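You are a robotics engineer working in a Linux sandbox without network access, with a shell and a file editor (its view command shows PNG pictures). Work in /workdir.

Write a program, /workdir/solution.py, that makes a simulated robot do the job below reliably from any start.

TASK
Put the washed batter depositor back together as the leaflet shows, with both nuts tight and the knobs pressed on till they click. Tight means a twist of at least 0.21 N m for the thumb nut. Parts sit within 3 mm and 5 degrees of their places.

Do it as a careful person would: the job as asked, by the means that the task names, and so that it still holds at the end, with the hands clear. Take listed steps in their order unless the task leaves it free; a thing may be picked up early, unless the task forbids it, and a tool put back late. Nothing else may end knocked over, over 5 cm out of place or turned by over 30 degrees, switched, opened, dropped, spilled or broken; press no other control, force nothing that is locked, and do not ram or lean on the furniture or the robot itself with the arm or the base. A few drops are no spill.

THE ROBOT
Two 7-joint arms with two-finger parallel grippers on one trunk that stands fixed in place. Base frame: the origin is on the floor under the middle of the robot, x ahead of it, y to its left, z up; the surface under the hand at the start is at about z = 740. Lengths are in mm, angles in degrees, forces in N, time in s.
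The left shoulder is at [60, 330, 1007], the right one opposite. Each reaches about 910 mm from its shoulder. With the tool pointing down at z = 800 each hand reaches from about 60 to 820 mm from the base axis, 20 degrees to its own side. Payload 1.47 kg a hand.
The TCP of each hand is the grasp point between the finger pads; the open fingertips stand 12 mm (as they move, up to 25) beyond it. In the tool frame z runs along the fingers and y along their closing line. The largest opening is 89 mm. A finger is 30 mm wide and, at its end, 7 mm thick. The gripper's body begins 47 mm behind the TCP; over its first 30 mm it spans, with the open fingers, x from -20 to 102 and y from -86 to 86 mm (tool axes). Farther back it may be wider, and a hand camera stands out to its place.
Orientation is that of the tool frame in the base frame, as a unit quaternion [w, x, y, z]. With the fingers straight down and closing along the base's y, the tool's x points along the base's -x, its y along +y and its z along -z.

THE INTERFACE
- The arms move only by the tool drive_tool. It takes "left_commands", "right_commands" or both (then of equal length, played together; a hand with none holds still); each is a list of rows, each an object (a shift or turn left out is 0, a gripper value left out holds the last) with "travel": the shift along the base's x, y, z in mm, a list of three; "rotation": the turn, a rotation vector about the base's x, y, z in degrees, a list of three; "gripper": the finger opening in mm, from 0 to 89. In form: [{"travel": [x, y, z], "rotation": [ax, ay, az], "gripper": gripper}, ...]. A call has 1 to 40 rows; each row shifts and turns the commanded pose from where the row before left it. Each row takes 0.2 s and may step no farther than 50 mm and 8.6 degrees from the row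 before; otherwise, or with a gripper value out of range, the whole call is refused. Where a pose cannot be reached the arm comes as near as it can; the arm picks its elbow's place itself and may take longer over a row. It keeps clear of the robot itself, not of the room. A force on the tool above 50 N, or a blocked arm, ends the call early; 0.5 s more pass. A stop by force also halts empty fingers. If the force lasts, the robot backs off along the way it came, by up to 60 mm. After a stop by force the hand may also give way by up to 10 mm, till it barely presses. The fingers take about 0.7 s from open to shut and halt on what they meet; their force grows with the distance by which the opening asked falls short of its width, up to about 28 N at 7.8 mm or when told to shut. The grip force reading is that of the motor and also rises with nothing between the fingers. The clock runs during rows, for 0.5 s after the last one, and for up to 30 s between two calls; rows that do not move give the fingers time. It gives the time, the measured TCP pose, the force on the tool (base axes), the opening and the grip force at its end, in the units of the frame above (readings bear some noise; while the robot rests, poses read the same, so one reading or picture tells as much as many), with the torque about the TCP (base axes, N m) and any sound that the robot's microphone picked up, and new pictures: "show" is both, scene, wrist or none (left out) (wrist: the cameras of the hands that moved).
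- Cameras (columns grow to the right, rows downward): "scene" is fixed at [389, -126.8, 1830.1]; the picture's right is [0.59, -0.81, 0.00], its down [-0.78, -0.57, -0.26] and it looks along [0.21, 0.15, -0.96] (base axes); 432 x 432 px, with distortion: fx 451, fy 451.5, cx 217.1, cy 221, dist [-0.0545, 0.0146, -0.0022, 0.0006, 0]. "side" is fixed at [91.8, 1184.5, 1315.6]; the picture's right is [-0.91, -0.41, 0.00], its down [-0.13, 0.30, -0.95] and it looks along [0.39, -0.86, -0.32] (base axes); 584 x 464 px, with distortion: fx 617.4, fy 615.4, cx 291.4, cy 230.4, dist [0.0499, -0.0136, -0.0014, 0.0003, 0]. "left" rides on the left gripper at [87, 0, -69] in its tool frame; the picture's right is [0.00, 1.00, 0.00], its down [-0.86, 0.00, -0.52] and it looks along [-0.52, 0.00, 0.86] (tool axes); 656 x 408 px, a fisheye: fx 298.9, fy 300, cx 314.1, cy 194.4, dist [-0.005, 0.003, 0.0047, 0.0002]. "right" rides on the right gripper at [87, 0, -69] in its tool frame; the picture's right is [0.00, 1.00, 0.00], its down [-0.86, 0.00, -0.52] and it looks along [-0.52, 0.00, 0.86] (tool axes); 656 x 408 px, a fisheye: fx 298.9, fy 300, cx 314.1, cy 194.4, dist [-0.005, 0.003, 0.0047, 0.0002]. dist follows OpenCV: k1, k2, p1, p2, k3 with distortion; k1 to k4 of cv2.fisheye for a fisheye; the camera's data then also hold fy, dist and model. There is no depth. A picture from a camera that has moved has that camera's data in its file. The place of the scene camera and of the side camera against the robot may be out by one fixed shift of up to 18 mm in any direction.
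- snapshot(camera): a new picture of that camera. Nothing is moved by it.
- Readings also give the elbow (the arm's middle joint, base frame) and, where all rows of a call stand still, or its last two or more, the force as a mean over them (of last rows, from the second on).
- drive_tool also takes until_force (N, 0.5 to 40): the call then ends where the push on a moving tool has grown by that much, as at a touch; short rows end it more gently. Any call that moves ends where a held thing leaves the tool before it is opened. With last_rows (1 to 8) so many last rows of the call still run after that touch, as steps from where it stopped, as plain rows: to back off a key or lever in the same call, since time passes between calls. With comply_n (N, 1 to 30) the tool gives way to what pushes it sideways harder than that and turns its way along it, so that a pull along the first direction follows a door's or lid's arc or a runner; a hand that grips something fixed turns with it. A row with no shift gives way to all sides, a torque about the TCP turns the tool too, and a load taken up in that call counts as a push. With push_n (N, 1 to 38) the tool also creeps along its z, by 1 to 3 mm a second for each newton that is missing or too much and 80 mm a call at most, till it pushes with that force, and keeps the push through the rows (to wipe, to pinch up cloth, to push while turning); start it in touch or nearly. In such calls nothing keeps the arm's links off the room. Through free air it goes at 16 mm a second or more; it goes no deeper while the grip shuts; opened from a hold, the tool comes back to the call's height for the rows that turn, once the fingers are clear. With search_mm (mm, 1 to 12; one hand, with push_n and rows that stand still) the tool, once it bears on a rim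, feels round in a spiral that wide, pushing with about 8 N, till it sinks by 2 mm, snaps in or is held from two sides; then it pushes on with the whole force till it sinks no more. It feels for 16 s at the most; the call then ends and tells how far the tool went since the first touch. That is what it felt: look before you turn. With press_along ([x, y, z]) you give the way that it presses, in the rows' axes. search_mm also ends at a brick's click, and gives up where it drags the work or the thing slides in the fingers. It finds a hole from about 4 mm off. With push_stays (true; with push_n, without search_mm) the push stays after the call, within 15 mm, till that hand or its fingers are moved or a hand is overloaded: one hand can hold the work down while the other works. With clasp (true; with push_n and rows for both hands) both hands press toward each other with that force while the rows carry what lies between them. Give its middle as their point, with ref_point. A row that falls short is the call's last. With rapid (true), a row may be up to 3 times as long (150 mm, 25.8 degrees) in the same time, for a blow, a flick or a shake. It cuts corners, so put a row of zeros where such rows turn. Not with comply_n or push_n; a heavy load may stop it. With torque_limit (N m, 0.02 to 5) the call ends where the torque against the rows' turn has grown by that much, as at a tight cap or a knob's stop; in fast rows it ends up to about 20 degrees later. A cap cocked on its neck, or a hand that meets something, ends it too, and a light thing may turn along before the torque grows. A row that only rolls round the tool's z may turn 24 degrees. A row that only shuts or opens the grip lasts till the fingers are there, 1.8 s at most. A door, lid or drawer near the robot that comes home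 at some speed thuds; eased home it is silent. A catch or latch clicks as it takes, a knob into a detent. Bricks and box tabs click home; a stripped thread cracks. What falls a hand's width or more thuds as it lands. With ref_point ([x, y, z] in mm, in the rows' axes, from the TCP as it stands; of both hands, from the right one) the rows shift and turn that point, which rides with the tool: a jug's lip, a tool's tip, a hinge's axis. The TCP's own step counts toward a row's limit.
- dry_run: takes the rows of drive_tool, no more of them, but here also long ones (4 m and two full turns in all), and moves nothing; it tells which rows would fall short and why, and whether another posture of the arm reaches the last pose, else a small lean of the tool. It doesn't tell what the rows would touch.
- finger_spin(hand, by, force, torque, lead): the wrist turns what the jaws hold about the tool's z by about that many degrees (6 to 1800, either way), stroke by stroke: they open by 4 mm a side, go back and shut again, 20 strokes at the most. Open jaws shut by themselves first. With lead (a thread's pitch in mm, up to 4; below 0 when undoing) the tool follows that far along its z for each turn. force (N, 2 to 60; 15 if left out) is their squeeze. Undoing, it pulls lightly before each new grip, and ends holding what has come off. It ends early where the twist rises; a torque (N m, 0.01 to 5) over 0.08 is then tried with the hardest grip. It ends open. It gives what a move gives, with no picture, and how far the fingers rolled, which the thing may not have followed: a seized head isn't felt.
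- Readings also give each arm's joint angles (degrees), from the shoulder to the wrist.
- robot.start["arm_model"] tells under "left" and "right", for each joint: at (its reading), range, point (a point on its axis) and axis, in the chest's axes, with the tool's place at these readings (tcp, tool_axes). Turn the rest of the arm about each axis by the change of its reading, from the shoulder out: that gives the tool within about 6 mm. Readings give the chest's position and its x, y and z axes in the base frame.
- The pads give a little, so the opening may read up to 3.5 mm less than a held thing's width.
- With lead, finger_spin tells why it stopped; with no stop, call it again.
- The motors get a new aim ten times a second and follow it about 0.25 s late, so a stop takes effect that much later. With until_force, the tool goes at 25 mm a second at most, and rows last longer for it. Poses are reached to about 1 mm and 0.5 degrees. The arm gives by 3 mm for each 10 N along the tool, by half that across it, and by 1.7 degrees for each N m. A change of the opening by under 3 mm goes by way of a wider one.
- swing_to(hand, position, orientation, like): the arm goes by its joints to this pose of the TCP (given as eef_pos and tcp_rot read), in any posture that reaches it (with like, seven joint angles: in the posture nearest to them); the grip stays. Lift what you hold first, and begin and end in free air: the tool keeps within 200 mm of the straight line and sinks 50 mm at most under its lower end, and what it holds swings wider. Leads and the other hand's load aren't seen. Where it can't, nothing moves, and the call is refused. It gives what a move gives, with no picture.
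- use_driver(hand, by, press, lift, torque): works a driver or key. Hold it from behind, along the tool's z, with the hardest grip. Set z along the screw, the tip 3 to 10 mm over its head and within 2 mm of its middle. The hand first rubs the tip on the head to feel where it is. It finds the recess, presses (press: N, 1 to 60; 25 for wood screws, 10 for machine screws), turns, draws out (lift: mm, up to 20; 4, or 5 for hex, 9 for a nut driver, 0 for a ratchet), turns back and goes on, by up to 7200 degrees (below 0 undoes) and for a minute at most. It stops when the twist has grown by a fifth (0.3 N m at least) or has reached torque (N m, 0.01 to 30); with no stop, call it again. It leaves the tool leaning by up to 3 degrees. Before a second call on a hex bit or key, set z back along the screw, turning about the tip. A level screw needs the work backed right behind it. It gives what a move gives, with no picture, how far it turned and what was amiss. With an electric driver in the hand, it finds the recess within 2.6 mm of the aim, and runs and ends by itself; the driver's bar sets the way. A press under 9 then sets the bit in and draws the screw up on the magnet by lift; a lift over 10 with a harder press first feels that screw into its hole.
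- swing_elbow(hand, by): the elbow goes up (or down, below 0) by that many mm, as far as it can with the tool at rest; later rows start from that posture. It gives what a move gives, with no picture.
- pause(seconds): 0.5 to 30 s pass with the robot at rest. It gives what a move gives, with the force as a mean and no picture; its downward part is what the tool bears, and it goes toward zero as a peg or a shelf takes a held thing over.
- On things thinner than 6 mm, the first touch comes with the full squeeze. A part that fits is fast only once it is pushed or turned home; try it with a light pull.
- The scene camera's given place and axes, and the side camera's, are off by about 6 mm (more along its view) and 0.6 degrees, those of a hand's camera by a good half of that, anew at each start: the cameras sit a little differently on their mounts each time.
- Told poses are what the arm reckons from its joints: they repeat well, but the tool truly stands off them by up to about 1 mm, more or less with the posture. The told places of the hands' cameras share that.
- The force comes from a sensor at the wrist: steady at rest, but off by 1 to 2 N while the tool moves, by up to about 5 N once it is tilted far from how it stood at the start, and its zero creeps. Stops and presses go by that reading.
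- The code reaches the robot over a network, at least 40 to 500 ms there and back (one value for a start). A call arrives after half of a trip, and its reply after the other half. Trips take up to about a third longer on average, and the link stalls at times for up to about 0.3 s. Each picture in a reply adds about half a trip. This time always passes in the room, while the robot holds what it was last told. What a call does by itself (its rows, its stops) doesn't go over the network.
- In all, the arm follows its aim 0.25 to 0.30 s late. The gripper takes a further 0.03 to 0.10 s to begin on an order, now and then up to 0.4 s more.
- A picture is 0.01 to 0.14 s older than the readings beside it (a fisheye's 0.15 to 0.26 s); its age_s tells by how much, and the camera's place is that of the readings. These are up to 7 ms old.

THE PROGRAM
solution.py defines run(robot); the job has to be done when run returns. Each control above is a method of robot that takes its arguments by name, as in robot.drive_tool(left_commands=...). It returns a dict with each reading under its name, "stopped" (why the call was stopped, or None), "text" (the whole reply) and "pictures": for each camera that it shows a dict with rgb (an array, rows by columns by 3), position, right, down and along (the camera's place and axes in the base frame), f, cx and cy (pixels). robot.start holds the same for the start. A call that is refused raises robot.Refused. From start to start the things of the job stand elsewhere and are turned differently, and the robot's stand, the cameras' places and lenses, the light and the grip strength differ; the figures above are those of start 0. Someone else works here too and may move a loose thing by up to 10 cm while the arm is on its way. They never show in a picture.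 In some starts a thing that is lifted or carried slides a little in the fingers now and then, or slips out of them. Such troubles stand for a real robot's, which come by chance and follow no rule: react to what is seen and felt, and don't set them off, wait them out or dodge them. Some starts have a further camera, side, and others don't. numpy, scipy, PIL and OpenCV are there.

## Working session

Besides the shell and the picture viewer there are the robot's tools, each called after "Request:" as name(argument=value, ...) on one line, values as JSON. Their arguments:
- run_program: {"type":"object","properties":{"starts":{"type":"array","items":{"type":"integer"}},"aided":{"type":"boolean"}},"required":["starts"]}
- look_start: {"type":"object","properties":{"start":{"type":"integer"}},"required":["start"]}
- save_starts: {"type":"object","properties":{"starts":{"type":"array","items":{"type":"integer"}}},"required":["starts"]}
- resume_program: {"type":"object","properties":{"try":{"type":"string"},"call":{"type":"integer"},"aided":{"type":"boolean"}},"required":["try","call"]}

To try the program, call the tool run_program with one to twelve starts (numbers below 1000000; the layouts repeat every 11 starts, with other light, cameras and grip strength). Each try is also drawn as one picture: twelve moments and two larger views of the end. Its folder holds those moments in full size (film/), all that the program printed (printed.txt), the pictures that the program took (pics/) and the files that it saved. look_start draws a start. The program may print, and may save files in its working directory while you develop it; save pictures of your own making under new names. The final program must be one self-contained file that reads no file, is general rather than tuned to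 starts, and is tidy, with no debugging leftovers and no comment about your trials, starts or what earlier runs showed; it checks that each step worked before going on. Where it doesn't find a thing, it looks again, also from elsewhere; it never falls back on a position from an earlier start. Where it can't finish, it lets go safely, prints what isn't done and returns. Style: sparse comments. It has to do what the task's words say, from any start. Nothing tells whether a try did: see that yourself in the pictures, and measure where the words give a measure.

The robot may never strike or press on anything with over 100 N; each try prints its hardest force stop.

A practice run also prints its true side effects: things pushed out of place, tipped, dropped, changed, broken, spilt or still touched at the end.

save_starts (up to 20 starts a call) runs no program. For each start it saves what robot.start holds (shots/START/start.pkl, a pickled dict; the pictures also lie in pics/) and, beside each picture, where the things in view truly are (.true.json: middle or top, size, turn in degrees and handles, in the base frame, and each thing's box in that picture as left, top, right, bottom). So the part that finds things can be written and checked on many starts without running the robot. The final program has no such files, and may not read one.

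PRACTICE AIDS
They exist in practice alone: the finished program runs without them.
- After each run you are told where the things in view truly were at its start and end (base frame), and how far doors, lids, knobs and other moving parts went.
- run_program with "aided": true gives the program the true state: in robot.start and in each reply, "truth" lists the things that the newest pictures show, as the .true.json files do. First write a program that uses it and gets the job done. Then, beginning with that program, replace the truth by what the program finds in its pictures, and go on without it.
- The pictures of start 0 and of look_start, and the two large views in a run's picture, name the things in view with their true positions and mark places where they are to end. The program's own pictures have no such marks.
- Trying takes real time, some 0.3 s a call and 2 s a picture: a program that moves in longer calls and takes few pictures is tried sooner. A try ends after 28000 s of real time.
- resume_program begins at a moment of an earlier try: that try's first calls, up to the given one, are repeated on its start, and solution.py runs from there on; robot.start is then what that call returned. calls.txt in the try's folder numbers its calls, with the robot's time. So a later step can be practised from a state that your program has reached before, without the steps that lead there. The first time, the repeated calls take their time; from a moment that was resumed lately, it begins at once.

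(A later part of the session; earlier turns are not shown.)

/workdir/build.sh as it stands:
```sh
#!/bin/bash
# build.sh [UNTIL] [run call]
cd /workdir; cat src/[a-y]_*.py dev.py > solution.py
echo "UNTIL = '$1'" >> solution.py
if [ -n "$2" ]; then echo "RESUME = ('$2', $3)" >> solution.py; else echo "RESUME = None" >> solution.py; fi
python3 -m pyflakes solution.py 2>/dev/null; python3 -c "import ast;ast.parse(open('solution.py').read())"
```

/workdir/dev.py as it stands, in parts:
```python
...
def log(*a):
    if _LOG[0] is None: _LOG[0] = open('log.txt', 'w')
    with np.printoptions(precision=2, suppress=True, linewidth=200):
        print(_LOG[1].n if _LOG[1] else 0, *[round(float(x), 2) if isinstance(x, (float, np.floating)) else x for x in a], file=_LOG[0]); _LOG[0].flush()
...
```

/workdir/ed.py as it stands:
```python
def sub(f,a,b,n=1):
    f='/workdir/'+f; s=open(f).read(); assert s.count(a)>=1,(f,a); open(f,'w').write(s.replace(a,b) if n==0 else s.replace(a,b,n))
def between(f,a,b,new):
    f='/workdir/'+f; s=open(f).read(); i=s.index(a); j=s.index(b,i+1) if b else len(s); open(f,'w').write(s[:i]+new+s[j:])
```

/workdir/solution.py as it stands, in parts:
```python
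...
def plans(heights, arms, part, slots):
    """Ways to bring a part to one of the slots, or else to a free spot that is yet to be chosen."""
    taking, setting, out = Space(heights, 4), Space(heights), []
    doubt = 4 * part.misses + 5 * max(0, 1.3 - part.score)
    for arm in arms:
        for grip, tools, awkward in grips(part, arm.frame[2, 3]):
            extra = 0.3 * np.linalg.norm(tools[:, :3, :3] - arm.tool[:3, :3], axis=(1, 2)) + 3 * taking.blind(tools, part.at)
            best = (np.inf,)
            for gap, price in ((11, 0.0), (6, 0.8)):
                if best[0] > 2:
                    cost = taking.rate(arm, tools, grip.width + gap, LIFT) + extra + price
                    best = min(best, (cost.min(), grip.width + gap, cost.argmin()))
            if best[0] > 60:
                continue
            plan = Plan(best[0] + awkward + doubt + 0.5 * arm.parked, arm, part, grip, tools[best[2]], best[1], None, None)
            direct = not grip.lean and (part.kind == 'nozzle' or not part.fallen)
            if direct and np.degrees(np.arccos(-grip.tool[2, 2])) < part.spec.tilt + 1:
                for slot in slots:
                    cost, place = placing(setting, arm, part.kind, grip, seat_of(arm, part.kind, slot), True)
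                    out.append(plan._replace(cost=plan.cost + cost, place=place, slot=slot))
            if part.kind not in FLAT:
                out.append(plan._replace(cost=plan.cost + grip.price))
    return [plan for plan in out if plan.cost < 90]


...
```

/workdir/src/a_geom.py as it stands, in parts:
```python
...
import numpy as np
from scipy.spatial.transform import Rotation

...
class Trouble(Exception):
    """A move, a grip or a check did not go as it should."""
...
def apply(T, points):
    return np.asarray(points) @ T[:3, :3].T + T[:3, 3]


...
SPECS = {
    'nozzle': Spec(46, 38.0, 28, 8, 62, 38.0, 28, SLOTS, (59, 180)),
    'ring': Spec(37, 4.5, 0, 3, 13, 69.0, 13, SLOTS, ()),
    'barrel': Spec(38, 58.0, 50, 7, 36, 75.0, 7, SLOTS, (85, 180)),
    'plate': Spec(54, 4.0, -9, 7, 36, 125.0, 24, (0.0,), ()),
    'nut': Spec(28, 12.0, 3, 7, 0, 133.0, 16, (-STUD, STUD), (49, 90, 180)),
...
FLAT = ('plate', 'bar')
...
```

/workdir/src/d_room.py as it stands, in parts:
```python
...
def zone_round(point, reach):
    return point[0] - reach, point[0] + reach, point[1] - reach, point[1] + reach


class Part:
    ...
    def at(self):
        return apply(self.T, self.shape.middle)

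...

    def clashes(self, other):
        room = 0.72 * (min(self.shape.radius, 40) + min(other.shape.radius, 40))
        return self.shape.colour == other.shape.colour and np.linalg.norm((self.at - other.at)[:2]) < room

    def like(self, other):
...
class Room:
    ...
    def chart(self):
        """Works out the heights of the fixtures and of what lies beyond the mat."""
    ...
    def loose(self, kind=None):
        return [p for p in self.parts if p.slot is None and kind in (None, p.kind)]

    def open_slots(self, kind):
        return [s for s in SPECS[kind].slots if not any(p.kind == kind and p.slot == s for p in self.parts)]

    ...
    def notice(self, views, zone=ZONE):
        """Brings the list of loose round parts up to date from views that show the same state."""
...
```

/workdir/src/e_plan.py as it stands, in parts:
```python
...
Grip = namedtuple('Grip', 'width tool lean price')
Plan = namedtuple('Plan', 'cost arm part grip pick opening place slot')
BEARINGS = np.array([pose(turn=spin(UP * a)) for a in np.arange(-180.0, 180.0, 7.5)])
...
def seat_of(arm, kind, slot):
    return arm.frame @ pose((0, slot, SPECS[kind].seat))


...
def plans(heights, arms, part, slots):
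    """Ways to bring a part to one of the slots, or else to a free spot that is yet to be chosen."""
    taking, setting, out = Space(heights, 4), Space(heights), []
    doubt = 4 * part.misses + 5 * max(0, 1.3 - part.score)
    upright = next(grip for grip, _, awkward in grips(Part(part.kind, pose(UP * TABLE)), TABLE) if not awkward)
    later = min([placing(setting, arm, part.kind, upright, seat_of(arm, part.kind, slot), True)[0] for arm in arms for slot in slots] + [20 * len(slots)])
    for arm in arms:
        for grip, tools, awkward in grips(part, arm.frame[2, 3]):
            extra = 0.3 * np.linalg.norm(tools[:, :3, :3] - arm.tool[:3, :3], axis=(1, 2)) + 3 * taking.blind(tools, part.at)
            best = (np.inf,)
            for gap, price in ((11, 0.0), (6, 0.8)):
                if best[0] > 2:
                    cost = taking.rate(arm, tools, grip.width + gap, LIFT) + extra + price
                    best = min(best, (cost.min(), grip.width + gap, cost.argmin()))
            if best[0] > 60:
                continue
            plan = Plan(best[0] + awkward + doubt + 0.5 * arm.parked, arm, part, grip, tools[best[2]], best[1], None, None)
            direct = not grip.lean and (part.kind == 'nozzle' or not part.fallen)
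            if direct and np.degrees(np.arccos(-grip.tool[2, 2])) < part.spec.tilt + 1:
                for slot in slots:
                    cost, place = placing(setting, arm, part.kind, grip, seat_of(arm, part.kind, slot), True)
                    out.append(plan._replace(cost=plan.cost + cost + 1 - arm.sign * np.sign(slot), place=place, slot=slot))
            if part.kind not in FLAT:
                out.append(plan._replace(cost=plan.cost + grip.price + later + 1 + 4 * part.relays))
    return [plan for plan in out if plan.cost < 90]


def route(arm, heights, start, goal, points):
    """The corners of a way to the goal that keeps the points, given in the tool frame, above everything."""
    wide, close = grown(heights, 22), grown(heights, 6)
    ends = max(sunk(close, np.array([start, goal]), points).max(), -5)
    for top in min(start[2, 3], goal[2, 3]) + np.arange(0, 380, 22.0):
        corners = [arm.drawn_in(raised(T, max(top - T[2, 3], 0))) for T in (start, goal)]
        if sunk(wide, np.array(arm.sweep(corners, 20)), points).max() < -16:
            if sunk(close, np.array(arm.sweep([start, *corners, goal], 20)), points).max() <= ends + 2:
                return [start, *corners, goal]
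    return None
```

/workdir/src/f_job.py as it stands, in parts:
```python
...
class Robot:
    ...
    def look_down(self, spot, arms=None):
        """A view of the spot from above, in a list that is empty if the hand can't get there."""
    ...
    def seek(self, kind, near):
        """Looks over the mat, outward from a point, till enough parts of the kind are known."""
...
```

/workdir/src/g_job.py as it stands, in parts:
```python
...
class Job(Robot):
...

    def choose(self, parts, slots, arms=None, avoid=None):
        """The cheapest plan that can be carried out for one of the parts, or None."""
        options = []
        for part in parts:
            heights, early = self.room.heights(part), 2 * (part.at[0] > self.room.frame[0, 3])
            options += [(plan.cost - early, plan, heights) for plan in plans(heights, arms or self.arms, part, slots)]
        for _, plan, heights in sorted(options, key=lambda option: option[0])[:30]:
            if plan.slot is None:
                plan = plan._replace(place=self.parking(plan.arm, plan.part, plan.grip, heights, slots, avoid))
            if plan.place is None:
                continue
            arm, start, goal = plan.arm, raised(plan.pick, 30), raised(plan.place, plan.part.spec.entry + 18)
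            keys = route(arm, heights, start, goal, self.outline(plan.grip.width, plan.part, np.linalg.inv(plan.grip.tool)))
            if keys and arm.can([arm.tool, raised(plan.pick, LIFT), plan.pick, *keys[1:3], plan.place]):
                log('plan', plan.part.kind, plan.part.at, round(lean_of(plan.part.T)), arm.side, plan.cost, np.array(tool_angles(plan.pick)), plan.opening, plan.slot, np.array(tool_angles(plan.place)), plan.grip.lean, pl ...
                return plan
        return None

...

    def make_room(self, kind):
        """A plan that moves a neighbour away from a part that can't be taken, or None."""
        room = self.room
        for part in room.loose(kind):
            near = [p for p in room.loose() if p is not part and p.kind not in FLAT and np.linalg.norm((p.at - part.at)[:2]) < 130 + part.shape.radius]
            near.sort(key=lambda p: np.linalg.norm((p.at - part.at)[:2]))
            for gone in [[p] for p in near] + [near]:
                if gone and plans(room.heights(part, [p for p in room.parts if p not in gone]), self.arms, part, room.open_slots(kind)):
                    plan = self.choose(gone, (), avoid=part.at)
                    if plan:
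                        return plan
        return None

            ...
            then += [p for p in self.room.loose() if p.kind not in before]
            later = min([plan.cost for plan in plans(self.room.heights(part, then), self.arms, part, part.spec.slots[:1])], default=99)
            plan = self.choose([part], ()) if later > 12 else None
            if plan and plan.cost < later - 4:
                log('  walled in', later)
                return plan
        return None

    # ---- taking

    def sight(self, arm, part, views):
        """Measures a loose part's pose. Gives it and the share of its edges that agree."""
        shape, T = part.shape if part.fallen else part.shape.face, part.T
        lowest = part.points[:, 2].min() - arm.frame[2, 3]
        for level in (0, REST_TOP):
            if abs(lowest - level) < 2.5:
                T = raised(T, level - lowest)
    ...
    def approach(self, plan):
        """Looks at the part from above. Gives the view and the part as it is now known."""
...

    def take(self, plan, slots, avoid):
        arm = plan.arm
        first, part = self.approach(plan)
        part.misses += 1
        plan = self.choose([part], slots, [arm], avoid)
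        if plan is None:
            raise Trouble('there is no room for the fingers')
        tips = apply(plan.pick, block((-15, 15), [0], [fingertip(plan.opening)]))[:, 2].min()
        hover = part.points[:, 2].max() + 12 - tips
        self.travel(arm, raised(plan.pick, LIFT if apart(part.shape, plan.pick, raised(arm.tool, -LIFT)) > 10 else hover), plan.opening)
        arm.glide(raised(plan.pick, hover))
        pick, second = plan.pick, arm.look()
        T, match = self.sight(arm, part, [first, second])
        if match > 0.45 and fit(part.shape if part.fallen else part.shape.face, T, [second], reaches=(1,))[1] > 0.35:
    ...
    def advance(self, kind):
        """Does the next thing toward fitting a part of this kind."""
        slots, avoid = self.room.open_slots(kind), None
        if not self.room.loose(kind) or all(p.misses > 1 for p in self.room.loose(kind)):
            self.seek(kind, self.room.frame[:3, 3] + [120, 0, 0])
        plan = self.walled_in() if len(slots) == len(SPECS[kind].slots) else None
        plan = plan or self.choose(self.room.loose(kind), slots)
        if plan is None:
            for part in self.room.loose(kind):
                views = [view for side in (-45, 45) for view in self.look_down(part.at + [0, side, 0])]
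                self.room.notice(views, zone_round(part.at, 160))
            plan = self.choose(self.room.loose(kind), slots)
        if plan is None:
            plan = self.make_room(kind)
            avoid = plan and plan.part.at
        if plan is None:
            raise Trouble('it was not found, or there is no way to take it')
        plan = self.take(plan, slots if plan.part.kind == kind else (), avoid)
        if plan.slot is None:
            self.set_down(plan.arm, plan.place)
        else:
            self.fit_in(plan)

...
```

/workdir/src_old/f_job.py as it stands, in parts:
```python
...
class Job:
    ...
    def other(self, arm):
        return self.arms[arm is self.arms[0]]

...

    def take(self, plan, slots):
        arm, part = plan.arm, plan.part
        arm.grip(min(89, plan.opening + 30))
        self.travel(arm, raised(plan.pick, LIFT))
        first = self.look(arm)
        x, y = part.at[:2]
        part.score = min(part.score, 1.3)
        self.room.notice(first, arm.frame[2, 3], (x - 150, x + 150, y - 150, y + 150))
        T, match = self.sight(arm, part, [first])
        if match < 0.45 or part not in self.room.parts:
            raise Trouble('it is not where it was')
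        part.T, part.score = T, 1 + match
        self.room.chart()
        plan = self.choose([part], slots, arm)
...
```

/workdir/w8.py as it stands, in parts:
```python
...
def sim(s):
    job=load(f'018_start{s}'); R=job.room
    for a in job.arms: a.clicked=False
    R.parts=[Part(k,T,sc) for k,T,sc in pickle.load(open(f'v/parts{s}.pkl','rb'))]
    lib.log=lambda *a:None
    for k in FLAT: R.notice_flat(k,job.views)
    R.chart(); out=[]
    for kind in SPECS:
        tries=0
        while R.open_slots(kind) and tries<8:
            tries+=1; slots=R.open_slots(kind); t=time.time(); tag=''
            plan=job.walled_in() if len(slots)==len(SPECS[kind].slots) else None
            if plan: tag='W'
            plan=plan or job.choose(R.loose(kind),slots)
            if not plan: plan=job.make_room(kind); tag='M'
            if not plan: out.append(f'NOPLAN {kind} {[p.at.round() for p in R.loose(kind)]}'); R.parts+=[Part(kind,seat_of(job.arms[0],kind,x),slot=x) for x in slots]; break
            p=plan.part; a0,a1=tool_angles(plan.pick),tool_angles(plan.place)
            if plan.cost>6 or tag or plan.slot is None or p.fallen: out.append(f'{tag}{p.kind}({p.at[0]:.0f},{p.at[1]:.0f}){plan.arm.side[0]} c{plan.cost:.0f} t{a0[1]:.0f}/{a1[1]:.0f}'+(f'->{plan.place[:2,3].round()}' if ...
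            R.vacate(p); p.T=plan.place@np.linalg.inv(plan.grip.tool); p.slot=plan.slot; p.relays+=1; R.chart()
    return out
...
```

```bash
cd /workdir; python3 - <<'E'
from ed import *
sub('src/a_geom.py',"from scipy.spatial.transform","from scipy.optimize import linear_sum_assignment\nfrom scipy.spatial.transform")
sub('src/e_plan.py',"plan.cost + cost + 1 - arm.sign * np.sign(slot),","plan.cost + cost,")
sub('src/e_plan.py',"grip.price + later + 1 + 4 * part.relays","grip.price + later + 4 * part.relays")
sub('src/e_plan.py','''def route(''','''def leftover(options, chosen, slots):
    """What it would cost to bring the other parts to the slots that the chosen plan leaves."""
    parts, slots = list({plan.part for plan in options} - {chosen.part}), [s for s in slots if s != chosen.slot]
    costs = np.full((len(parts), len(slots)), 30.0)
    for plan in options:
        for i, slot in enumerate(slots):
            if plan.part in parts and plan.slot in (slot, None):
                costs[parts.index(plan.part), i] = min(costs[parts.index(plan.part), i], plan.cost)
    return costs[linear_sum_assignment(costs)].sum()


def route(''')
between('src/g_job.py',"    def choose","            if plan.slot is None:",'''    def choose(self, parts, slots, avoid=None, wanted=lambda plan: True):
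        """The cheapest plan that can be carried out for one of the parts, or None."""
        maps = {part: self.room.heights(part) for part in parts}
        options = [plan for part in parts for plan in plans(maps[part], self.arms, part, slots)]

        def rank(plan):
            return plan.cost + 0.8 * leftover(options, plan, slots) - 2 * (plan.part.at[0] > self.room.frame[0, 3])

        for plan in sorted(filter(wanted, options), key=rank)[:30]:
            heights = maps[plan.part]
''')
between('src/g_job.py',"    def make_room","    # ---- taking",'''    def make_room(self, part):
        """A plan that moves a neighbour away from a part that can't be taken, or None."""
        room = self.room
        near = sorted((p for p in room.loose() if p is not part and p.kind not in FLAT), key=part.distance)
        near = [p for p in near if part.distance(p) < 130 + part.shape.radius]
        for gone in [[p] for p in near] + [near]:
            if gone and plans(room.heights(part, [p for p in room.parts if p not in gone]), self.arms, part, part.spec.slots):
                plan = self.choose(gone, (), part.at)
                if plan:
                    return plan
        return None

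    def way_to(self, parts, slots):
        """A plan for one of the parts; failing that after a closer look, one that makes room for it."""
        plan = self.choose(parts, slots)
        for part in parts:
            if plan is None:
                views = [view for side in (-45, 45) for view in self.look_down(part.at + [0, side, 0])]
                self.room.notice(views, zone_round(part.at, 160))
                for same in filter(part.clashes, self.room.loose(part.kind)):
                    plan = plan or self.choose([same], slots) or self.make_room(same)
        return plan

    def walled_in(self):
        """A plan that brings forward a part that the growing depositor would make hard to take, or None."""
        order = list(SPECS)
        for part in self.room.loose():
            x, y, _ = apply(np.linalg.inv(self.room.frame), part.at)
            if part.kind in FLAT + ('nozzle',) or part.misses or part.relays or x < -130 or abs(y) > 240:
                continue
            before = order[:order.index(part.kind)]
            then = [Part(k, seat_of(self.arms[0], k, s), slot=s) for k in before for s in SPECS[k].slots]
            then += [Part(part.kind, seat_of(self.arms[0], part.kind, s), slot=s) for s in part.spec.slots[1:]]
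            then += [p for p in self.room.loose() if p.kind not in before]
            later = min([plan.cost for plan in plans(self.room.heights(part, then), self.arms, part, part.spec.slots)], default=99)
            plan = self.way_to([part], ()) if later > 40 else self.choose([part], ()) if later > 11 else None
            if plan and plan.cost < later - 3:
                log('  walled in', later)
                return plan
        return None

''')
sub('src/d_room.py','''    def clashes(self, other):
        room = 0.72 * (min(self.shape.radius, 40) + min(other.shape.radius, 40))
        return self.shape.colour == other.shape.colour and np.linalg.norm((self.at - other.at)[:2]) < room
''','''    def distance(self, other):
        return np.linalg.norm((self.at - other.at)[:2])

    def clashes(self, other):
        room = 0.72 * (min(self.shape.radius, 40) + min(other.shape.radius, 40))
        return self.shape.colour == other.shape.colour and self.distance(other) < room
''')
sub('src/g_job.py','''    def take(self, plan, slots, avoid):
        arm = plan.arm
        first, part = self.approach(plan)
        part.misses += 1
        plan = self.choose([part], slots, [arm], avoid)
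''','''    def take(self, plan, slots):
        arm = plan.arm
        first, part = self.approach(plan)
        part.misses += 1
        plan = self.choose(self.room.loose(part.kind) if slots else [part], slots, plan.avoid, lambda p: (p.arm, p.part) == (arm, part))
''')
sub('src/e_plan.py',"Plan = namedtuple('Plan', 'cost arm part grip pick opening place slot')","Plan = namedtuple('Plan', 'cost arm part grip pick opening place slot avoid', defaults=(None, None, None))")
sub('src/e_plan.py',"tools[best[2]], best[1], None, None)","tools[best[2]], best[1])")
sub('src/g_job.py',"heights, slots, avoid))","heights, slots, avoid), avoid=avoid)")
between('src/g_job.py',"        slots, avoid = self.room.open_slots(kind), None","        if plan.slot is None:\n            self.set_down",'''        slots = self.room.open_slots(kind)
        if all(p.misses > 1 for p in self.room.loose(kind)):
            self.seek(kind, self.room.frame[:3, 3] + [120, 0, 0])
        plan = self.walled_in() if len(slots) == len(SPECS[kind].slots) else None
        plan = plan or self.way_to(self.room.loose(kind), slots)
        if plan is None:
            raise Trouble('it was not found, or there is no way to take it')
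        plan = self.take(plan, slots if plan.part.kind == kind else ())
''')
sub('w8.py',"""            plan=plan or job.choose(R.loose(kind),slots)
            if not plan: plan=job.make_room(kind); tag='M'
""","""            plan=plan or job.way_to(R.loose(kind),slots)
            if plan and plan.avoid is not None: tag+='M'
""")
sub('w8.py',"    R.chart(); out=[]","    R.chart(); out=[]; job.look_down=lambda *a:[]")
E
(python3 w8.py 0 1 2 3 4 5 > v/o1.txt 2>&1 &  python3 w8.py 6 7 8 9 10 > v/o2.txt; wait); cat v/o1.txt v/o2.txt
```

```text
0 Wnut(785,-75)r c10 t18/18->[399.  -9.] 1s; nozzle(584,-49)l c12 t-18/41 0s; nut(766,-172)r c9 t12/12->[ 381. -141.] 1s [25s]
1 Wnut(794,173)l c9 t18/18->[431. -59.] 2s; ring(614,170)l c10 t24/24->[449.  79.] 1s; NOPLAN ring [array([577., 289., 743.])]; nut(572,57)l c7 t0/0 0s; bar(660,-211)r c7 t36/36 2s [44s]
2 Wknob(602,103)l c8 t6/6->[417.  -2.] 1s [28s]
3 Wnut(772,-134)r c9 t12/12->[481.  21.] 2s [32s]
4 Wknob(777,-149)r c9 t12/12->[381.  79.] 0s; Wnut(765,-93)r c9 t12/12->[540. -91.] 1s; nut(809,101)l c10 t30/30->[511.  32.] 1s [25s]
5 ring(788,28)l c12 t24/24->[459. -31.] 0s; nut(712,-282)r c7 t0/0 1s; nut(471,-226)r c8 t0/0->[460. -30.] 0s; bar(659,-207)r c7 t36/36 1s [31s]
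6 Wnut(765,18)l c10 t24/24->[431.  -9.] 1s [24s]
7 Wnut(612,-6)l c9 t18/18->[430. 311.] 2s; nut(814,83)l c12 t24/24->[521.  61.] 0s [27s]
8 WMbarrel(764,152)l c8 t12/12->[439. -81.] 1s; Wknob(763,81)l c9 t18/18->[381. 131.] 0s; Wnut(798,27)l c10 t24/24->[501.  -9.] 3s; nut(610,8)l c12 t42/42->[522. -45.] 1s [35s]
9 Wring(784,43)l c9 t24/24->[439. -51.] 1s; nozzle(526,84)l c3 t-30/42 0s; nut(778,-104)r c11 t18/18->[439. -49.] 3s [41s]
10 Wring(783,39)l c9 t24/24->[439.  79.] 1s [24s]
```

```bash
cd /workdir; ./build.sh none; cat L C
```

```text
#!/bin/bash
# L run [n]: brief log
r=$(ls -d runs/$1* | tail -1)
grep -v "^[0-9]*     \|^  \|flat \[\|^$" $r/log.txt | cut -c1-170 | tail -${2:-60}
#!/bin/bash
# C run from to: all lines for calls from..to
r=$(ls -d runs/$1* | tail -1)
awk -v a=$2 -v b=${3:-99999} '$1+0>=a && $1+0<=b' $r/log.txt | sed -e 's/the force on the tool changed by as much as was asked; the commanded pose now lies on the row.s line, as far along as the tool got/TOUCH/g' -e 's/\["stopped in row[^"]*TOUCH"\]//' | cut -c1-330
```

Request:
run_program(starts=[2], aided=true)

```text
start 2: the program ran to its end; ended at 1477 s after 652 calls; force stops 3, the hardest at 50 N; side effects: none; picture: runs/019_start2/film.png
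truly, at the start (base frame, mm): nozzle middle [753.0, 189.0, 762.0], turned 102.0 degrees; seal ring middle [378.0, 209.0, 743.0], turned -127.0 degrees; barrel middle [698.0, 383.0, 772.0], turned -135.0 degrees; piston middle [549.0, 554.0, 792.0], turned 26.0 degrees; nozzle middle [783.0, 89.0, 762.0], turned -153.0 degrees; seal ring middle [498.0, -107.0, 743.0], turned 9.0 degrees; barrel middle [547.0, 385.0, 772.0], turned -9.0 degrees; piston middle [530.0, 485.0, 792.0], turned -10.0 degrees; nozzle middle [663.0, 471.0, 762.0], turned 110.0 degrees; seal ring middle [580.0, -43.0, 743.0], turned -78.0 degrees; barrel middle [564.0, 197.0, 772.0], turned 93.0 degrees; piston middle [805.0, 357.0, 792.0], turned 85.0 degrees; clamp plate middle [678.0, -192.0, 760.0], turned 0.0 degrees; push bar middle [661.0, -259.0, 760.0], turned 3.0 degrees; knob middle [603.0, 102.0, 750.0], turned 70.0 degrees; knob middle [538.0, -301.0, 750.0], turned 52.0 degrees
truly, at the end (base frame, mm): nozzle middle [677.0, 70.0, 800.0], turned 27.0 degrees; seal ring middle [677.0, 133.0, 812.0], turned 104.0 degrees; barrel middle [677.0, 71.0, 847.0], turned -158.0 degrees; piston middle [549.0, 554.0, 792.0], turned 26.0 degrees; nozzle middle [677.0, 8.0, 800.0], turned 125.0 degrees; seal ring middle [678.0, 9.0, 812.0], turned 49.0 degrees; barrel middle [678.0, 8.0, 847.0], turned 35.0 degrees; piston middle [530.0, 485.0, 792.0], turned -10.0 degrees; nozzle middle [677.0, 132.0, 800.0], turned 100.0 degrees; seal ring middle [677.0, 71.0, 812.0], turned -72.0 degrees; barrel middle [677.0, 132.0, 847.0], turned 86.0 degrees; piston middle [805.0, 357.0, 792.0], turned 85.0 degrees; clamp plate middle [678.0, 71.0, 869.0], turned 90.0 degrees; push bar middle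 [661.0, -259.0, 760.0], turned 3.0 degrees; knob middle [420.0, 0.0, 750.0], turned -72.0 degrees; knob middle [538.0, -301.0, 750.0], turned 52.0 degrees
Traceback (most recent call last):
  File "solution.py", line 1753, in run
    job.assemble()
    ~~~~~~~~~~~~^^
  File "solution.py", line 1674, in assemble
    raise Trouble(f'a {kind} could not be fitted')
<run_path>.Trouble: a nut could not be fitted
```

```bash
cd /workdir; ./L 019 150 | grep -v "  sight\|  in hand\|  grip"
```

```text
320   lowered [0.13 0.   0.14] [-0.1 -0.3 -1.2]
323   check plate [-0.02  0.45  0.89] 0.69
323 CHECKPOINT nut 2 670.7
323 plan nut [569.09 -99.43 748.38] 0 left 0.96 [0. 0.] 39 122.0 [90.06  0.  ] 0 
327 plan nut [568.67 -99.89 749.05] 0 left 4.46 [0. 0.] 39 122.0 [90.06  0.  ] 0 
346   lowered [ 0.42 -0.88  6.33] [ 2.6  0.2 -0.9]
347   searched [ 1.42 -1.28 -0.17] [-2.4  0.5  0.9]
348   turned [ 1.02 -1.78  7.33] [-0.06  0.17  0.01]
349   pulled [ 1.02 -1.68  7.33] [-1.3 -0.4 -3.4]
351   spun [ 1.22 -1.18  5.63] None
352   spun [ 0.82 -1.38  2.83] None
353   spun [ 1.32 -1.68  2.43] the twist at the wrist rose to the torque asked for
356   check nut [ 0.34 -0.03 -0.56] 0.86
356 CHECKPOINT nut 1 878.1
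356 plan nut [530.83  68.56 748.38] 0 right 1.63 [30.  0.] 39 -122.0 [127.54   0.  ] 0 
360 plan nut [531.73  67.54 748.38] 0 right 4.96 [37.5  0. ] 39 -122.0 [127.54   0.  ] 0 
379   lowered [ 1.   -1.05 -0.79] [ 5.3  0.4 -1.7]
380   turned [ 0.8  -1.15  6.21] [0.04 0.02 0.02]
382 TROUBLE it slipped from the fingers
389   seek nut [676.5 -50.7] [(array([677.59, -51.47, 881.38]), 0, np.float64(1.62))]
389 CHECKPOINT nut 1 943.0
389 plan nut [677.59 -51.47 881.38] 0 right 9.03 [15.  6.] 39 None [-75.   6.] 0 [520.92 -73.44]
392 plan nut [674.45 -52.56 881.38] 0 right 8.09 [15.  0.] 39 -122.0 [127.54   0.  ] 0 
401 TROUBLE it slipped from the fingers
405 TROUBLE again it slipped from the fingers
416   seek nut [520.2  70.7] []
418   seek nut [590. 152.] [(array([680.04, -57.22, 884.33]), 46, np.float64(1.46))]
418 CHECKPOINT nut 1 1004.2
418 plan nut [680.04 -57.22 884.33] 46 right 12.86 [118.7 -12. ] 39 None [-60.    33.73] 0 [517.08 -64.94]
425 plan nut [681.09 -57.16 884.33] 45 right 15.31 [120.31 -12.  ] 39 None [-60.    32.67] 0 [517.6  -65.83]
427 TROUBLE the arm fell short
430 CHECKPOINT nut 1 1030.0
430 plan nut [680.54 -55.72 886.32] 45 right 14.03 [125.16 -12.  ] 39 None [-60.    32.64] 0 [517.6  -65.84]
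433 plan nut [680.36 -56.07 886.32] 41 right 18.79 [121.08 -18.  ] 39 None [-67.5  23.2] 0 [519.08 -67.78]
442 TROUBLE it is stuck
444 TROUBLE again stopped in row 4 (right hand): the force on the tool passed its limit at 50 N (the readings are from after the stop); the commanded pose is now the meas
445 TROUBLE again it slipped from the fingers
452   seek nut [675.1 -43.6] [(array([677.52, -51.71, 881.38]), 0, np.float64(1.65))]
452 CHECKPOINT nut 1 1070.9
452 plan nut [677.52 -51.71 881.38] 0 right 9.03 [15.  6.] 39 None [-75.   6.] 0 [520.92 -73.44]
455 plan nut [674.31 -52.69 881.38] 0 right 8.04 [15.  0.] 39 -122.0 [127.54   0.  ] 0 
464 TROUBLE it slipped from the fingers
471   seek nut [679.1 -49.9] [(array([677.44, -51.59, 881.38]), 0, np.float64(1.64))]
471 CHECKPOINT nut 1 1106.2
471 plan nut [677.44 -51.59 881.38] 0 right 9.03 [15.  6.] 39 None [-75.   6.] 0 [520.92 -73.44]
474 plan nut [674.41 -52.46 881.38] 0 right 7.97 [0. 0.] 39 -122.0 [127.54   0.  ] 0 
483 TROUBLE it is stuck
485 TROUBLE again it slipped from the fingers
489 TROUBLE again it slipped from the fingers
497   seek nut [520.  -70.8] []
499   seek nut [590. -38.] [(array([681.32, -51.81, 881.38]), 0, np.float64(1.71))]
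499 CHECKPOINT nut 1 1166.1
499 plan nut [681.32 -51.81 881.38] 0 right 9.05 [30. 12.] 39 None [-60.  12.] 0 [520.69  68.81]
504 plan nut [674.82 -52.76 881.38] 0 right 8.1 [52.5  0. ] 39 -122.0 [127.54   0.  ] 0 
513 TROUBLE it slipped from the fingers
517 TROUBLE again it slipped from the fingers
526   seek nut [519.3  70.6] []
528   seek nut [590. 152.] [(array([679.99, -57.07, 884.33]), 45, np.float64(1.56))]
528 CHECKPOINT nut 1 1229.9
528 plan nut [679.99 -57.07 884.33] 45 right 12.21 [120.76 -12.  ] 39 None [-60.    32.97] 0 [517.2  -65.15]
534 plan nut [680.91 -57.16 884.33] 45 right 15.8 [118.86 -12.  ] 39 None [-60.    33.47] 0 [517.12 -65.01]
542 TROUBLE it is stuck
544 TROUBLE again stopped in row 4 (right hand): the force on the tool passed its limit at 50 N (the readings are from after the stop); the commanded pose is now the meas
549 TROUBLE again it slipped from the fingers
558   seek nut [517.4 -65.6] []
560   seek nut [590. -38.] [(array([681.49, -51.92, 881.38]), 0, np.float64(1.68))]
560 CHECKPOINT nut 1 1304.2
560 plan nut [681.49 -51.92 881.38] 0 right 9.05 [30. 12.] 39 None [-60.  12.] 0 [520.69  68.81]
564 plan nut [674.82 -52.79 881.38] 0 right 8.1 [52.5  0. ] 39 -122.0 [127.54   0.  ] 0 
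575 TROUBLE it slipped from the fingers
582   seek nut [678.7 -50. ] [(array([677.56, -51.4 , 881.38]), 0, np.float64(1.59))]
582 CHECKPOINT nut 1 1345.5
582 plan nut [677.56 -51.4  881.38] 0 right 9.03 [15.  6.] 39 None [-60.   6.] 0 [521.78  66.92]
585 plan nut [674.47 -52.44 881.38] 0 right 7.98 [0. 0.] 39 -122.0 [127.54   0.  ] 0 
595 TROUBLE it slipped from the fingers
602   seek nut [680.2 -51.6] [(array([676.55, -53.52, 884.33]), 43, np.float64(1.52))]
602 CHECKPOINT nut 1 1383.4
602 plan nut [676.55 -53.52 884.33] 43 right 9.64 [61.23 12.  ] 39 None [-37.5   54.79] 0 [511.91  76.2 ]
605 plan nut [675.28 -55.48 884.33] 34 right 12.58 [60.91 12.  ] 39 None [-37.5   45.66] 0 [514.08  74.54]
607 TROUBLE the arm fell short
610 CHECKPOINT nut 1 1400.8
610 plan nut [675.75 -54.   887.6 ] 27 right 12.17 [53.32 12.  ] 39 None [-37.5   38.97] 0 [515.76  73.25]
613 plan nut [675.6  -53.65 887.6 ] 28 right 16.14 [52.93 12.  ] 39 None [-37.5   40.31] 0 [515.42  73.52]
621 TROUBLE it is stuck
623 TROUBLE again it slipped from the fingers
630   seek nut [679.5 -47.2] [(array([677.25, -51.75, 881.38]), 0, np.float64(1.67))]
630 CHECKPOINT nut 1 1436.1
630 plan nut [677.25 -51.75 881.38] 0 right 9.02 [15.  6.] 39 None [-60.   6.] 0 [521.78  66.92]
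633 plan nut [674.29 -52.69 881.38] 0 right 8.03 [15.  0.] 39 -122.0 [127.54   0.  ] 0 
644 TROUBLE it is stuck
645 TROUBLE again it slipped from the fingers
652   seek nut [679.4 -48.6] [(array([677.31, -51.29, 881.38]), 0, np.float64(1.57))]
652 Traceback (most recent call last):
<run_path>.Trouble: a nut could not be fitted
652 cpu 136.97
```

```bash
cd /workdir; ls -l --time-style=full-iso runs/019_start2 | awk '{print $7,$9}' | sort | sed -n '1,4p;$p'; ./C 019 360 392; ./L 019 400 | grep -v "  sight\|  grip" | head -90
```

```text
 
00:00:00.000000000 calls.txt
00:00:00.000000000 film.png
20:16:01.990928095 solution.py
20:41:26.754588990 film
360     drive r 2 {'show': 'wrist'} [530.8, 68.4, 864.0] F [-0.1, -0.4, 1.0] w 38.9 0.1 E -211  
360   sight 1 [531.73  67.54 739.38] 1.0 free [531.54  67.6  738.73] 0.77 1.0
360 plan nut [531.73  67.54 748.38] 0 right 4.96 [37.5  0. ] 39 -122.0 [127.54   0.  ] 0 
361     drive r 3  [532.4, 66.9, 838.2] F [0.1, -0.6, 0.9] w 38.9 0.1 E -209  
362     drive r 4  [531.8, 67.8, 793.2] F [0.4, -0.6, 1.0] w 38.9 0.1 E -202  
363     drive r 2 {'show': 'wrist'} [531.3, 68.1, 793.2] F [0.2, -0.3, 0.9] w 38.9 0.1 E -202  
363   sight 2 [531.8   67.32 739.38] 1.0 free [532.19  67.59 739.66] 0.96 1.0
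364     drive r 2  [531.5, 67.5, 793.1] F [0.0, -0.3, 0.6] w 38.9 0.0 E -200  
365     drive r 5 {'until_force': 5} [531.9, 67.6, 773.2] F [0.4, -0.2, 1.0] w 38.9 0.0 E -198  
366     drive r 2  [531.8, 67.6, 768.8] F [0.1, -0.5, 0.7] w 38.4 0.0 E -197  
367     drive r 1  [531.8, 67.6, 769.1] F [0.1, -0.3, 1.0] w 28.0 23.6 E -197  
367   grip nut 28.0 23.6 [-0.    0.28 -0.05]
368     drive r 2 {'show': 'wrist'} [531.8, 67.6, 769.1] F [0.0, -0.3, 1.1] w 28.0 24.4 E -197  
368   in hand [ 0.08  0.09 -0.24] 0.21 1.0
369     drive r 4 {'until_force': 15} [531.7, 67.1, 798.6] F [0.0, -0.5, 0.3] w 28.0 24.1 E -203  
370     drive r 6  [531.7, 66.8, 931.1] F [0.2, -0.3, 0.0] w 28.0 23.7 E -220  
371     drive r 14  [676.9, -50.6, 935.1] F [0.1, -0.5, 0.3] w 28.0 23.3 E -252  
372     swing r 0  [676.6, -50.9, 935.4] F [0.0, -0.4, 0.2] w 28.0 24.0 E -220  
373     swing r 0  [676.7, -51.0, 935.4] F [0.1, -0.1, 0.2] w 28.0 23.8 E -217  
374     drive r 2 {'show': 'wrist'} [676.6, -50.9, 935.3] F [0.1, -0.3, 0.2] w 28.0 24.1 E -217  
374   in hand [ 0.05 -0.    0.01] 0.15 0.96
375     drive r 3  [676.7, -51.2, 922.6] F [0.1, -0.3, 0.2] w 28.0 23.8 E -217  
376     drive r 2  [676.7, -51.3, 922.4] F [0.1, -0.3, 0.4] w 28.0 24.1 E -215  
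377     drive r 2  [676.9, -50.3, 922.2] F [0.2, -0.2, 0.5] w 28.0 23.4 E -216  
378     drive r 2  [676.6, -51.2, 922.2] F [0.1, -0.5, 0.5] w 28.0 24.1 E -217  
379     drive r 13 {'until_force': 4} [677.7, -52.1, 909.6] F [5.3, 0.4, -1.7] w 28.0 24.3 E -217 stopped in row 11 (right hand): TOUCH 
379   lowered [ 1.   -1.05 -0.79] [ 5.3  0.4 -1.7]
380     drive r 12 {'push_n': 4, 'press_along': [0, 0, -1]} [677.5, -52.2, 908.6] F [3.6, -1.4, 2.6] w 28.0 23.5 E -183  
380   turned [ 0.8  -1.15  6.21] [0.04 0.02 0.02]
381     drive r 9 {'until_force': 8} [677.5, -52.1, 908.7] F [6.3, -0.1, -4.8] w 28.0 24.0 E -183  
382     drive r 7 {'until_force': 25} [676.5, -50.7, 938.0] F [0.1, -0.2, -0.1] w 18.8 0.1 E -188 stopped in row 7 (right hand): the held thing left the tool; the commanded pose is now the measured one ['stopped in row 7 (right hand): the held thing left the tool; the commanded pose is now the measured one']
382 TROUBLE it slipped from the fingers
383     pause r 0 {'seconds': 2} [677.1, -50.7, 939.8] F [0.1, -0.4, 0.8] w 18.8 0.0 E -188  
384     drive r 1  [677.1, -50.7, 939.8] F [0.1, -0.5, 0.9] w 26.9 0.1 E -188  
385     drive r 1 {'until_force': 15} [676.6, -50.4, 949.4] F [0.0, -0.4, 0.9] w 26.9 0.0 E -188  
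386     drive r 2 {'show': 'wrist'} [676.7, -50.5, 949.3] F [0.1, -0.3, 1.1] w 26.9 0.1 E -190  
387     drive r 13  [640.5, -67.1, 974.9] F [0.2, -0.1, 0.8] w 26.9 0.1 E -256  
388     drive r 1  [640.7, -67.1, 975.1] F [0.2, -0.3, 0.8] w 88.5 0.1 E -256  
389     drive r 2 {'show': 'wrist'} [640.7, -67.1, 975.1] F [0.1, -0.3, 0.8] w 88.5 0.2 E -256  
389   seek nut [676.5 -50.7] [(array([677.59, -51.47, 881.38]), 0, np.float64(1.62))]
389 CHECKPOINT nut 1 943.0
389 plan nut [677.59 -51.47 881.38] 0 right 9.03 [15.  6.] 39 None [-75.   6.] 0 [520.92 -73.44]
390     drive r 6  [680.2, -50.8, 997.9] F [0.1, -0.4, 1.2] w 88.5 0.1 E -208  
391     drive r 1  [680.2, -50.9, 998.4] F [0.0, -0.2, 1.0] w 39.2 0.0 E -208  
392     drive r 2 {'show': 'wrist'} [680.3, -50.9, 998.4] F [0.1, -0.2, 1.1] w 39.2 0.0 E -208  
392   sight 1 [674.45 -52.56 872.38] 0.86 free [676.33 -52.14 876.65] 0.71 0.94
392 plan nut [674.45 -52.56 881.38] 0 right 8.09 [15.  0.] 39 -122.0 [127.54   0.  ] 0 
0 frame [(np.float64(0.72), array([671.04,  66.68])), (np.float64(0.72), array([671.03,  66.68])), (np.float64(0.72), array([671.04,  66.63]))]
24 level 739.44
25 cal [ 0.51  1.54 -0.3 ] [676.77  70.75 739.38] 0.04 0.92
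50 level 740.34
51 cal [ 4.92  2.11 -1.54] [676.61  70.64 740.05] 0.06 0.92
51 CHECKPOINT nozzle 3 122.0
51 plan knob [601.82 102.69 749.68] 0 left 7.7 [-7.5  6. ] 35 None [-142.5    6. ] 0 [420.22   0.17]
51   walled in 13.4
54 plan knob [602.2  102.2  750.35] 0 left 12.2 [-7.5  6. ] 35 None [-150.    6.] 0 [416.75  -1.88]
61   in hand [-0.37  0.01 -0.29] -0.18 0.43
66   in hand [-0.11 -0.06  0.22] -0.15 0.92
71 CHECKPOINT nozzle 3 188.3
71 plan nozzle [782.45  89.27 761.38] 0 left 2.14 [-22.5  18. ] 57 -62.0 [-104.94   18.  ] 0 
74 plan nozzle [781.89  89.42 762.05] 0 left 5.37 [-22.5  18. ] 57 -62.0 [-104.94   18.  ] 0 
80   in hand [-0.04 -0.06 -0.03] -0.14 0.89
85   in hand [-0.18  0.01  0.08] -0.3 0.93
93   lowered [ 0.48 -0.73  0.77] [1.2 0.2 0.6]
96   check nozzle [-0.08  0.06 -0.2 ] 0.95
96 CHECKPOINT nozzle 2 238.9
96 plan nozzle [752.11 189.52 761.38] 0 left 1.97 [-30.   6.] 57 0.0 [-104.94    6.  ] 0 
99 plan nozzle [751.98 189.2  762.05] 0 left 5.45 [-30.   6.] 57 0.0 [-104.94    6.  ] 0 
105   in hand [ 0.48 -0.01 -0.31] 0.35 0.96
110   in hand [-0.15 -0.01  0.11] -0.58 0.92
115   lowered [ 0.22 -0.43  0.53] [ 1.8 -0.1  0.1]
118   check nozzle [-0.06  0.21 -0.2 ] 0.96
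118 CHECKPOINT nozzle 1 281.9
118 plan nozzle [662.1  471.   761.38] 0 left 0.1 [-97.5   0. ] 57 62.0 [-112.44    0.  ] 0 
123 plan nozzle [662.38 471.27 762.05] 0 left 4.03 [-97.5   0. ] 57 62.0 [-112.44    0.  ] 0 
130   in hand [ 0.42  0.01 -0.38] 0.03 0.86
135   in hand [ 0.2   0.01 -0.25] 0.33 0.89
141   lowered [ 0.47 -0.34  6.16] [ 2.1 -0.2 -0.7]
142   searched [ 0.47 -1.24 -0.34] [1.5 0.3 6.5]
145   check nozzle [-0.07 -0.57 -0.18] 0.96
145 CHECKPOINT ring 3 348.8
145 plan ring [579.04 -43.07 742.38] 0 left 0.4 [-135.    0.] 48 0.0 [-127.44    0.  ] 0 
150 plan ring [578.83 -42.39 743.05] 0 left 4.2 [-135.    0.] 48 0.0 [-127.44    0.  ] 0 
156   in hand [ 0.12 -0.01 -0.2 ] -0.47 0.99
161   in hand [ 0.49  0.   -0.42] 0.52 1.0
168   lowered [ 0.13 -0.26  0.5 ] [0.5 0.5 0.6]
171   check ring [-0.08  0.23  0.  ] 1.0
171 CHECKPOINT ring 2 394.4
171 plan ring [ 497.49 -106.5   742.38] 0 right 0.94 [0. 6.] 48 -62.0 [37.54  6.  ] 0 
175 plan ring [ 496.94 -106.08  742.38] 0 right 4.4 [0. 6.] 48 -62.0 [37.54  6.  ] 0 
181   in hand [ 0.65 -0.02 -0.76] -0.35 0.96
189   in hand [ 0.39 -0.01 -0.29] 0.4 0.98
194   lowered [-0.03 -0.38 -1.23] [0.3 0.  0.2]
197   check ring [0.23 0.19 0.  ] 1.0
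197 CHECKPOINT ring 1 442.2
197 plan ring [377.26 209.33 742.38] 0 left 2.39 [  0. -12.] 48 62.0 [-127.44  -12.  ] 0 
202 plan ring [377.6  209.52 743.05] 0 left 5.8 [  0. -12.] 48 62.0 [-127.44  -12.  ] 0 
209   in hand [-0.41  0.03 -0.49] 0.2 1.0
214   in hand [ 0.1  -0.02 -0.02] -0.24 0.95
221   lowered [0.2  0.31 0.45] [-0.1  0.3  0.9]
224   check ring [ 0.27 -0.33  0.  ] 1.0
224 CHECKPOINT barrel 3 491.3
224 plan barrel [697.76 382.94 786.88] 0 left 0.19 [-105.    0.] 49 0.0 [-127.44    0.  ] 0 
229 plan barrel [697.86 383.03 787.55] 0 left 4.0 [-105.    0.] 49 0.0 [-127.44    0.  ] 0 
235   in hand [ 0.2  -0.02 -0.37] 0.52 0.89
241   in hand [ 0.22  0.03 -0.24] 0.24 0.88
250   lowered [0.25 0.22 0.47] [0.6 0.4 0.8]
253   check barrel [-0.64  0.32  0.11] 0.67
253 CHECKPOINT barrel 2 542.3
253 plan barrel [563.16 198.03 786.88] 0 left 0.06 [-120.    0.] 49 62.0 [-127.44    0.  ] 0 
256 plan barrel [563.69 197.74 787.55] 0 left 4.0 [-120.    0.] 49 62.0 [-127.44    0.  ] 0 
262   in hand [ 0.37  0.02 -0.2 ] 0.59 0.88
267   in hand [ 0.15 -0.04 -0.14] 0.14 0.86
274   lowered [-0.09 -0.09  0.45] [0.6 0.5 0.5]
277   check barrel [-0.47  0.2   0.38] 0.66
277 CHECKPOINT barrel 1 582.7
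277 plan barrel [543.94 386.82 786.88] 0 left 0.62 [-97.5   6. ] 49 -62.0 [-52.44   6.  ] 0 
280 plan barrel [546.25 386.01 787.55] 0 left 4.4 [-97.5   6. ] 49 -62.0 [-52.44   6.  ] 0 
286   in hand [ 0.17  0.08 -0.3 ] -0.26 0.85
291   in hand [ 0.22 -0.1  -0.21] 0.29 0.86
293   lowered [ 0.61 -0.5   0.49] [1.2 0.4 0.7]
296   check barrel [ 0.35 -0.03  0.54] 0.64
296 CHECKPOINT plate 1 617.6
296 plan plate [ 676.84 -191.16  763.38] 0 right 4.5 [ 0.07 24.  ] 65 0.0 [90.04 24.  ] 0 
300 plan plate [ 676.92 -191.43  763.38] 0 right 7.83 [ 0.04 24.  ] 65 0.0 [90.04 24.  ] 0 
307   in hand [ 0.34 -0.05 -0.01] -0.35 0.77
312   in hand [ 0.05 -0.07  0.25] 0.03 0.73
320   lowered [0.13 0.   0.14] [-0.1 -0.3 -1.2]
323   check plate [-0.02  0.45  0.89] 0.69
323 CHECKPOINT nut 2 670.7
323 plan nut [569.09 -99.43 748.38] 0 left 0.96 [0. 0.] 39 122.0 [90.06  0.  ] 0 
327 plan nut [568.67 -99.89 749.05] 0 left 4.46 [0. 0.] 39 122.0 [90.06  0.  ] 0 
334   in hand [0.35 0.1  0.07] 0.35 1.0
338   in hand [-0.03 -0.07  0.12] 0.16 0.93
346   lowered [ 0.42 -0.88  6.33] [ 2.6  0.2 -0.9]
347   searched [ 1.42 -1.28 -0.17] [-2.4  0.5  0.9]
348   turned [ 1.02 -1.78  7.33] [-0.06  0.17  0.01]
```

```bash
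cd /workdir; ls -l --time-style=full-iso runs/019_start2 | awk '{print $7,$5,$9}' | sort | head -50; du -sh runs/019_start2 runs; df -h . | tail -1; head -5 runs/019_start2/calls.txt; ./C 019 338 356
```

```text
  
00:00:00.000000000 1034114 film.png
00:00:00.000000000 14994 calls.txt
20:16:01.990928095 88753 solution.py
20:18:13.054530206 270118 state_51.pkl
20:18:13.350530219 9048868 views_51.pkl
20:19:03.518532335 279286 state_71.pkl
20:19:56.758534580 282668 state_96.pkl
20:20:39.146536368 286793 state_118.pkl
20:21:46.222539197 286059 state_145.pkl
20:22:31.754541118 286953 state_171.pkl
20:23:17.510543048 293738 state_197.pkl
20:24:03.250544977 296753 state_224.pkl
20:24:52.106547038 294841 state_253.pkl
20:25:31.698548708 297771 state_277.pkl
20:26:05.038550114 300729 state_296.pkl
20:26:56.350552278 302627 state_323.pkl
20:30:24.862561073 306059 state_356.pkl
20:31:26.414563669 320142 state_389.pkl
20:32:16.702565790 332150 state_418.pkl
20:32:39.722566761 339472 state_430.pkl
20:33:23.782568619 350501 state_452.pkl
20:33:55.346569951 356319 state_471.pkl
20:34:43.770571993 368603 state_499.pkl
20:35:33.750574101 381294 state_528.pkl
20:36:34.606576668 388662 state_560.pkl
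20:37:14.814578364 394968 state_582.pkl
20:37:52.634579959 403259 state_602.pkl
20:38:08.374580623 407335 state_610.pkl
20:38:44.070582129 413194 state_630.pkl
20:39:17.274782170 12288 pics
20:39:17.310583531 53429962 rec.pkl
20:39:20.194583652 256 printed.txt
20:39:20.194583652 94961 log.txt
20:41:26.754588990 4096 film
118M	runs/019_start2
1.4G	runs
/dev/vda        252G  3.0G   79G   4% /
1 7.3 s drive_tool
2 9.8 s drive_tool
3 11.0 s drive_tool
4 14.0 s drive_tool
5 15.3 s drive_tool
338     drive l 2 {'show': 'wrist'} [677.0, 192.6, 936.1] F [1.0, 0.4, -0.5] w 27.7 27.8 E 245  
338   in hand [-0.03 -0.07  0.12] 0.16 0.93
339     drive l 3  [676.5, 193.3, 923.1] F [0.8, 0.5, -0.4] w 27.7 27.4 E 239  
340     drive l 2  [676.3, 192.4, 923.2] F [1.0, 0.6, -0.4] w 27.7 27.2 E 240  
341     drive l 2  [676.3, 193.5, 921.7] F [1.2, 0.5, -0.3] w 27.7 27.5 E 240  
342     drive l 2  [676.2, 192.3, 923.4] F [1.0, 0.3, -0.5] w 27.7 27.8 E 239  
343     drive l 2  [676.2, 192.3, 922.6] F [1.0, 0.4, -0.4] w 27.7 27.3 E 240  
344     drive l 2  [677.4, 193.5, 922.2] F [1.1, 0.4, -0.3] w 27.7 27.6 E 239  
345     drive l 2  [676.3, 192.6, 923.1] F [0.7, 0.7, -0.2] w 27.7 27.7 E 238  
346     drive l 13 {'until_force': 4} [676.9, 191.9, 917.0] F [2.6, 0.2, -0.9] w 27.2 26.8 E 238 stopped in row 7 (left hand): TOUCH 
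346   lowered [ 0.42 -0.88  6.33] [ 2.6  0.2 -0.9]
347     drive l 1 {'push_n': 10, 'search_mm': 4, 'press_along': [0, 0, -1]} [677.9, 191.5, 910.5] F [-2.4, 0.5, 0.9] w 27.2 26.3 E 238 stopped in row 1 (left hand): it sank and bears again, or is held from two sides; the commanded pose is now the measured one ['the left tool went since the first touch: [0.3, 0.0, -0.6]', 'stoppe
347   searched [ 1.42 -1.28 -0.17] [-2.4  0.5  0.9]
348     drive l 12 {'push_n': 4, 'press_along': [0, 0, -1]} [677.5, 191.0, 910.0] F [-3.5, 0.1, 3.6] w 27.2 26.1 E 294  
348   turned [ 1.02 -1.78  7.33] [-0.06  0.17  0.01]
349     drive l 9 {'until_force': 8} [677.5, 191.1, 910.0] F [-1.3, -0.4, -3.4] w 27.2 26.4 E 294 stopped in row 9 (left hand): TOUCH 
349   pulled [ 1.02 -1.68  7.33] [-1.3 -0.4 -3.4]
350     drive l 1 {'push_n': 1, 'press_along': [0, 0, -1]} [677.6, 191.1, 910.0] F [-4.6, -0.3, -1.3] w 27.2 26.4 E 295  
351     finge l 0 {'by': 1800, 'lead': 1.25, 'torque': 0.3} [677.7, 191.6, 908.3] F [0.9, 0.5, 0.2] w 41.7 0.0 E 337  ['fingers rolled: 990.0', 'strokes: 7']
351   spun [ 1.22 -1.18  5.63] None
352     finge l 0 {'by': 1800, 'lead': 1.25, 'torque': 0.3} [677.3, 191.4, 905.5] F [1.1, 0.5, -0.1] w 41.7 0.0 E 338  ['fingers rolled: 900.0', 'strokes: 6']
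352   spun [ 0.82 -1.38  2.83] None
353     finge l 0 {'by': 1800, 'lead': 1.25, 'torque': 0.3} [677.8, 191.1, 905.1] F [1.0, 0.7, 0.1] w 41.7 0.0 E 301 the twist at the wrist rose to the torque asked for ['fingers rolled: 109.0', 'strokes: 3', 'stopped: the twist at the wrist rose to the torque asked for']
353   spun [ 1.32 -1.68  2.43] the twist at the wrist rose to the torque asked for
354     drive l 1  [677.8, 191.1, 905.1] F [1.1, 0.4, 0.2] w 48.7 0.1 E 301  
355     drive l 4  [677.8, 191.3, 950.2] F [0.8, 0.6, -0.8] w 48.7 0.2 E 300  
356     drive l 2 {'show': 'wrist'} [677.8, 191.6, 950.1] F [1.0, 0.5, 0.0] w 48.7 0.0 E 300  
356   check nut [ 0.34 -0.03 -0.56] 0.86
356 CHECKPOINT nut 1 878.1
356 plan nut [530.83  68.56 748.38] 0 right 1.63 [30.  0.] 39 -122.0 [127.54   0.  ] 0 
```

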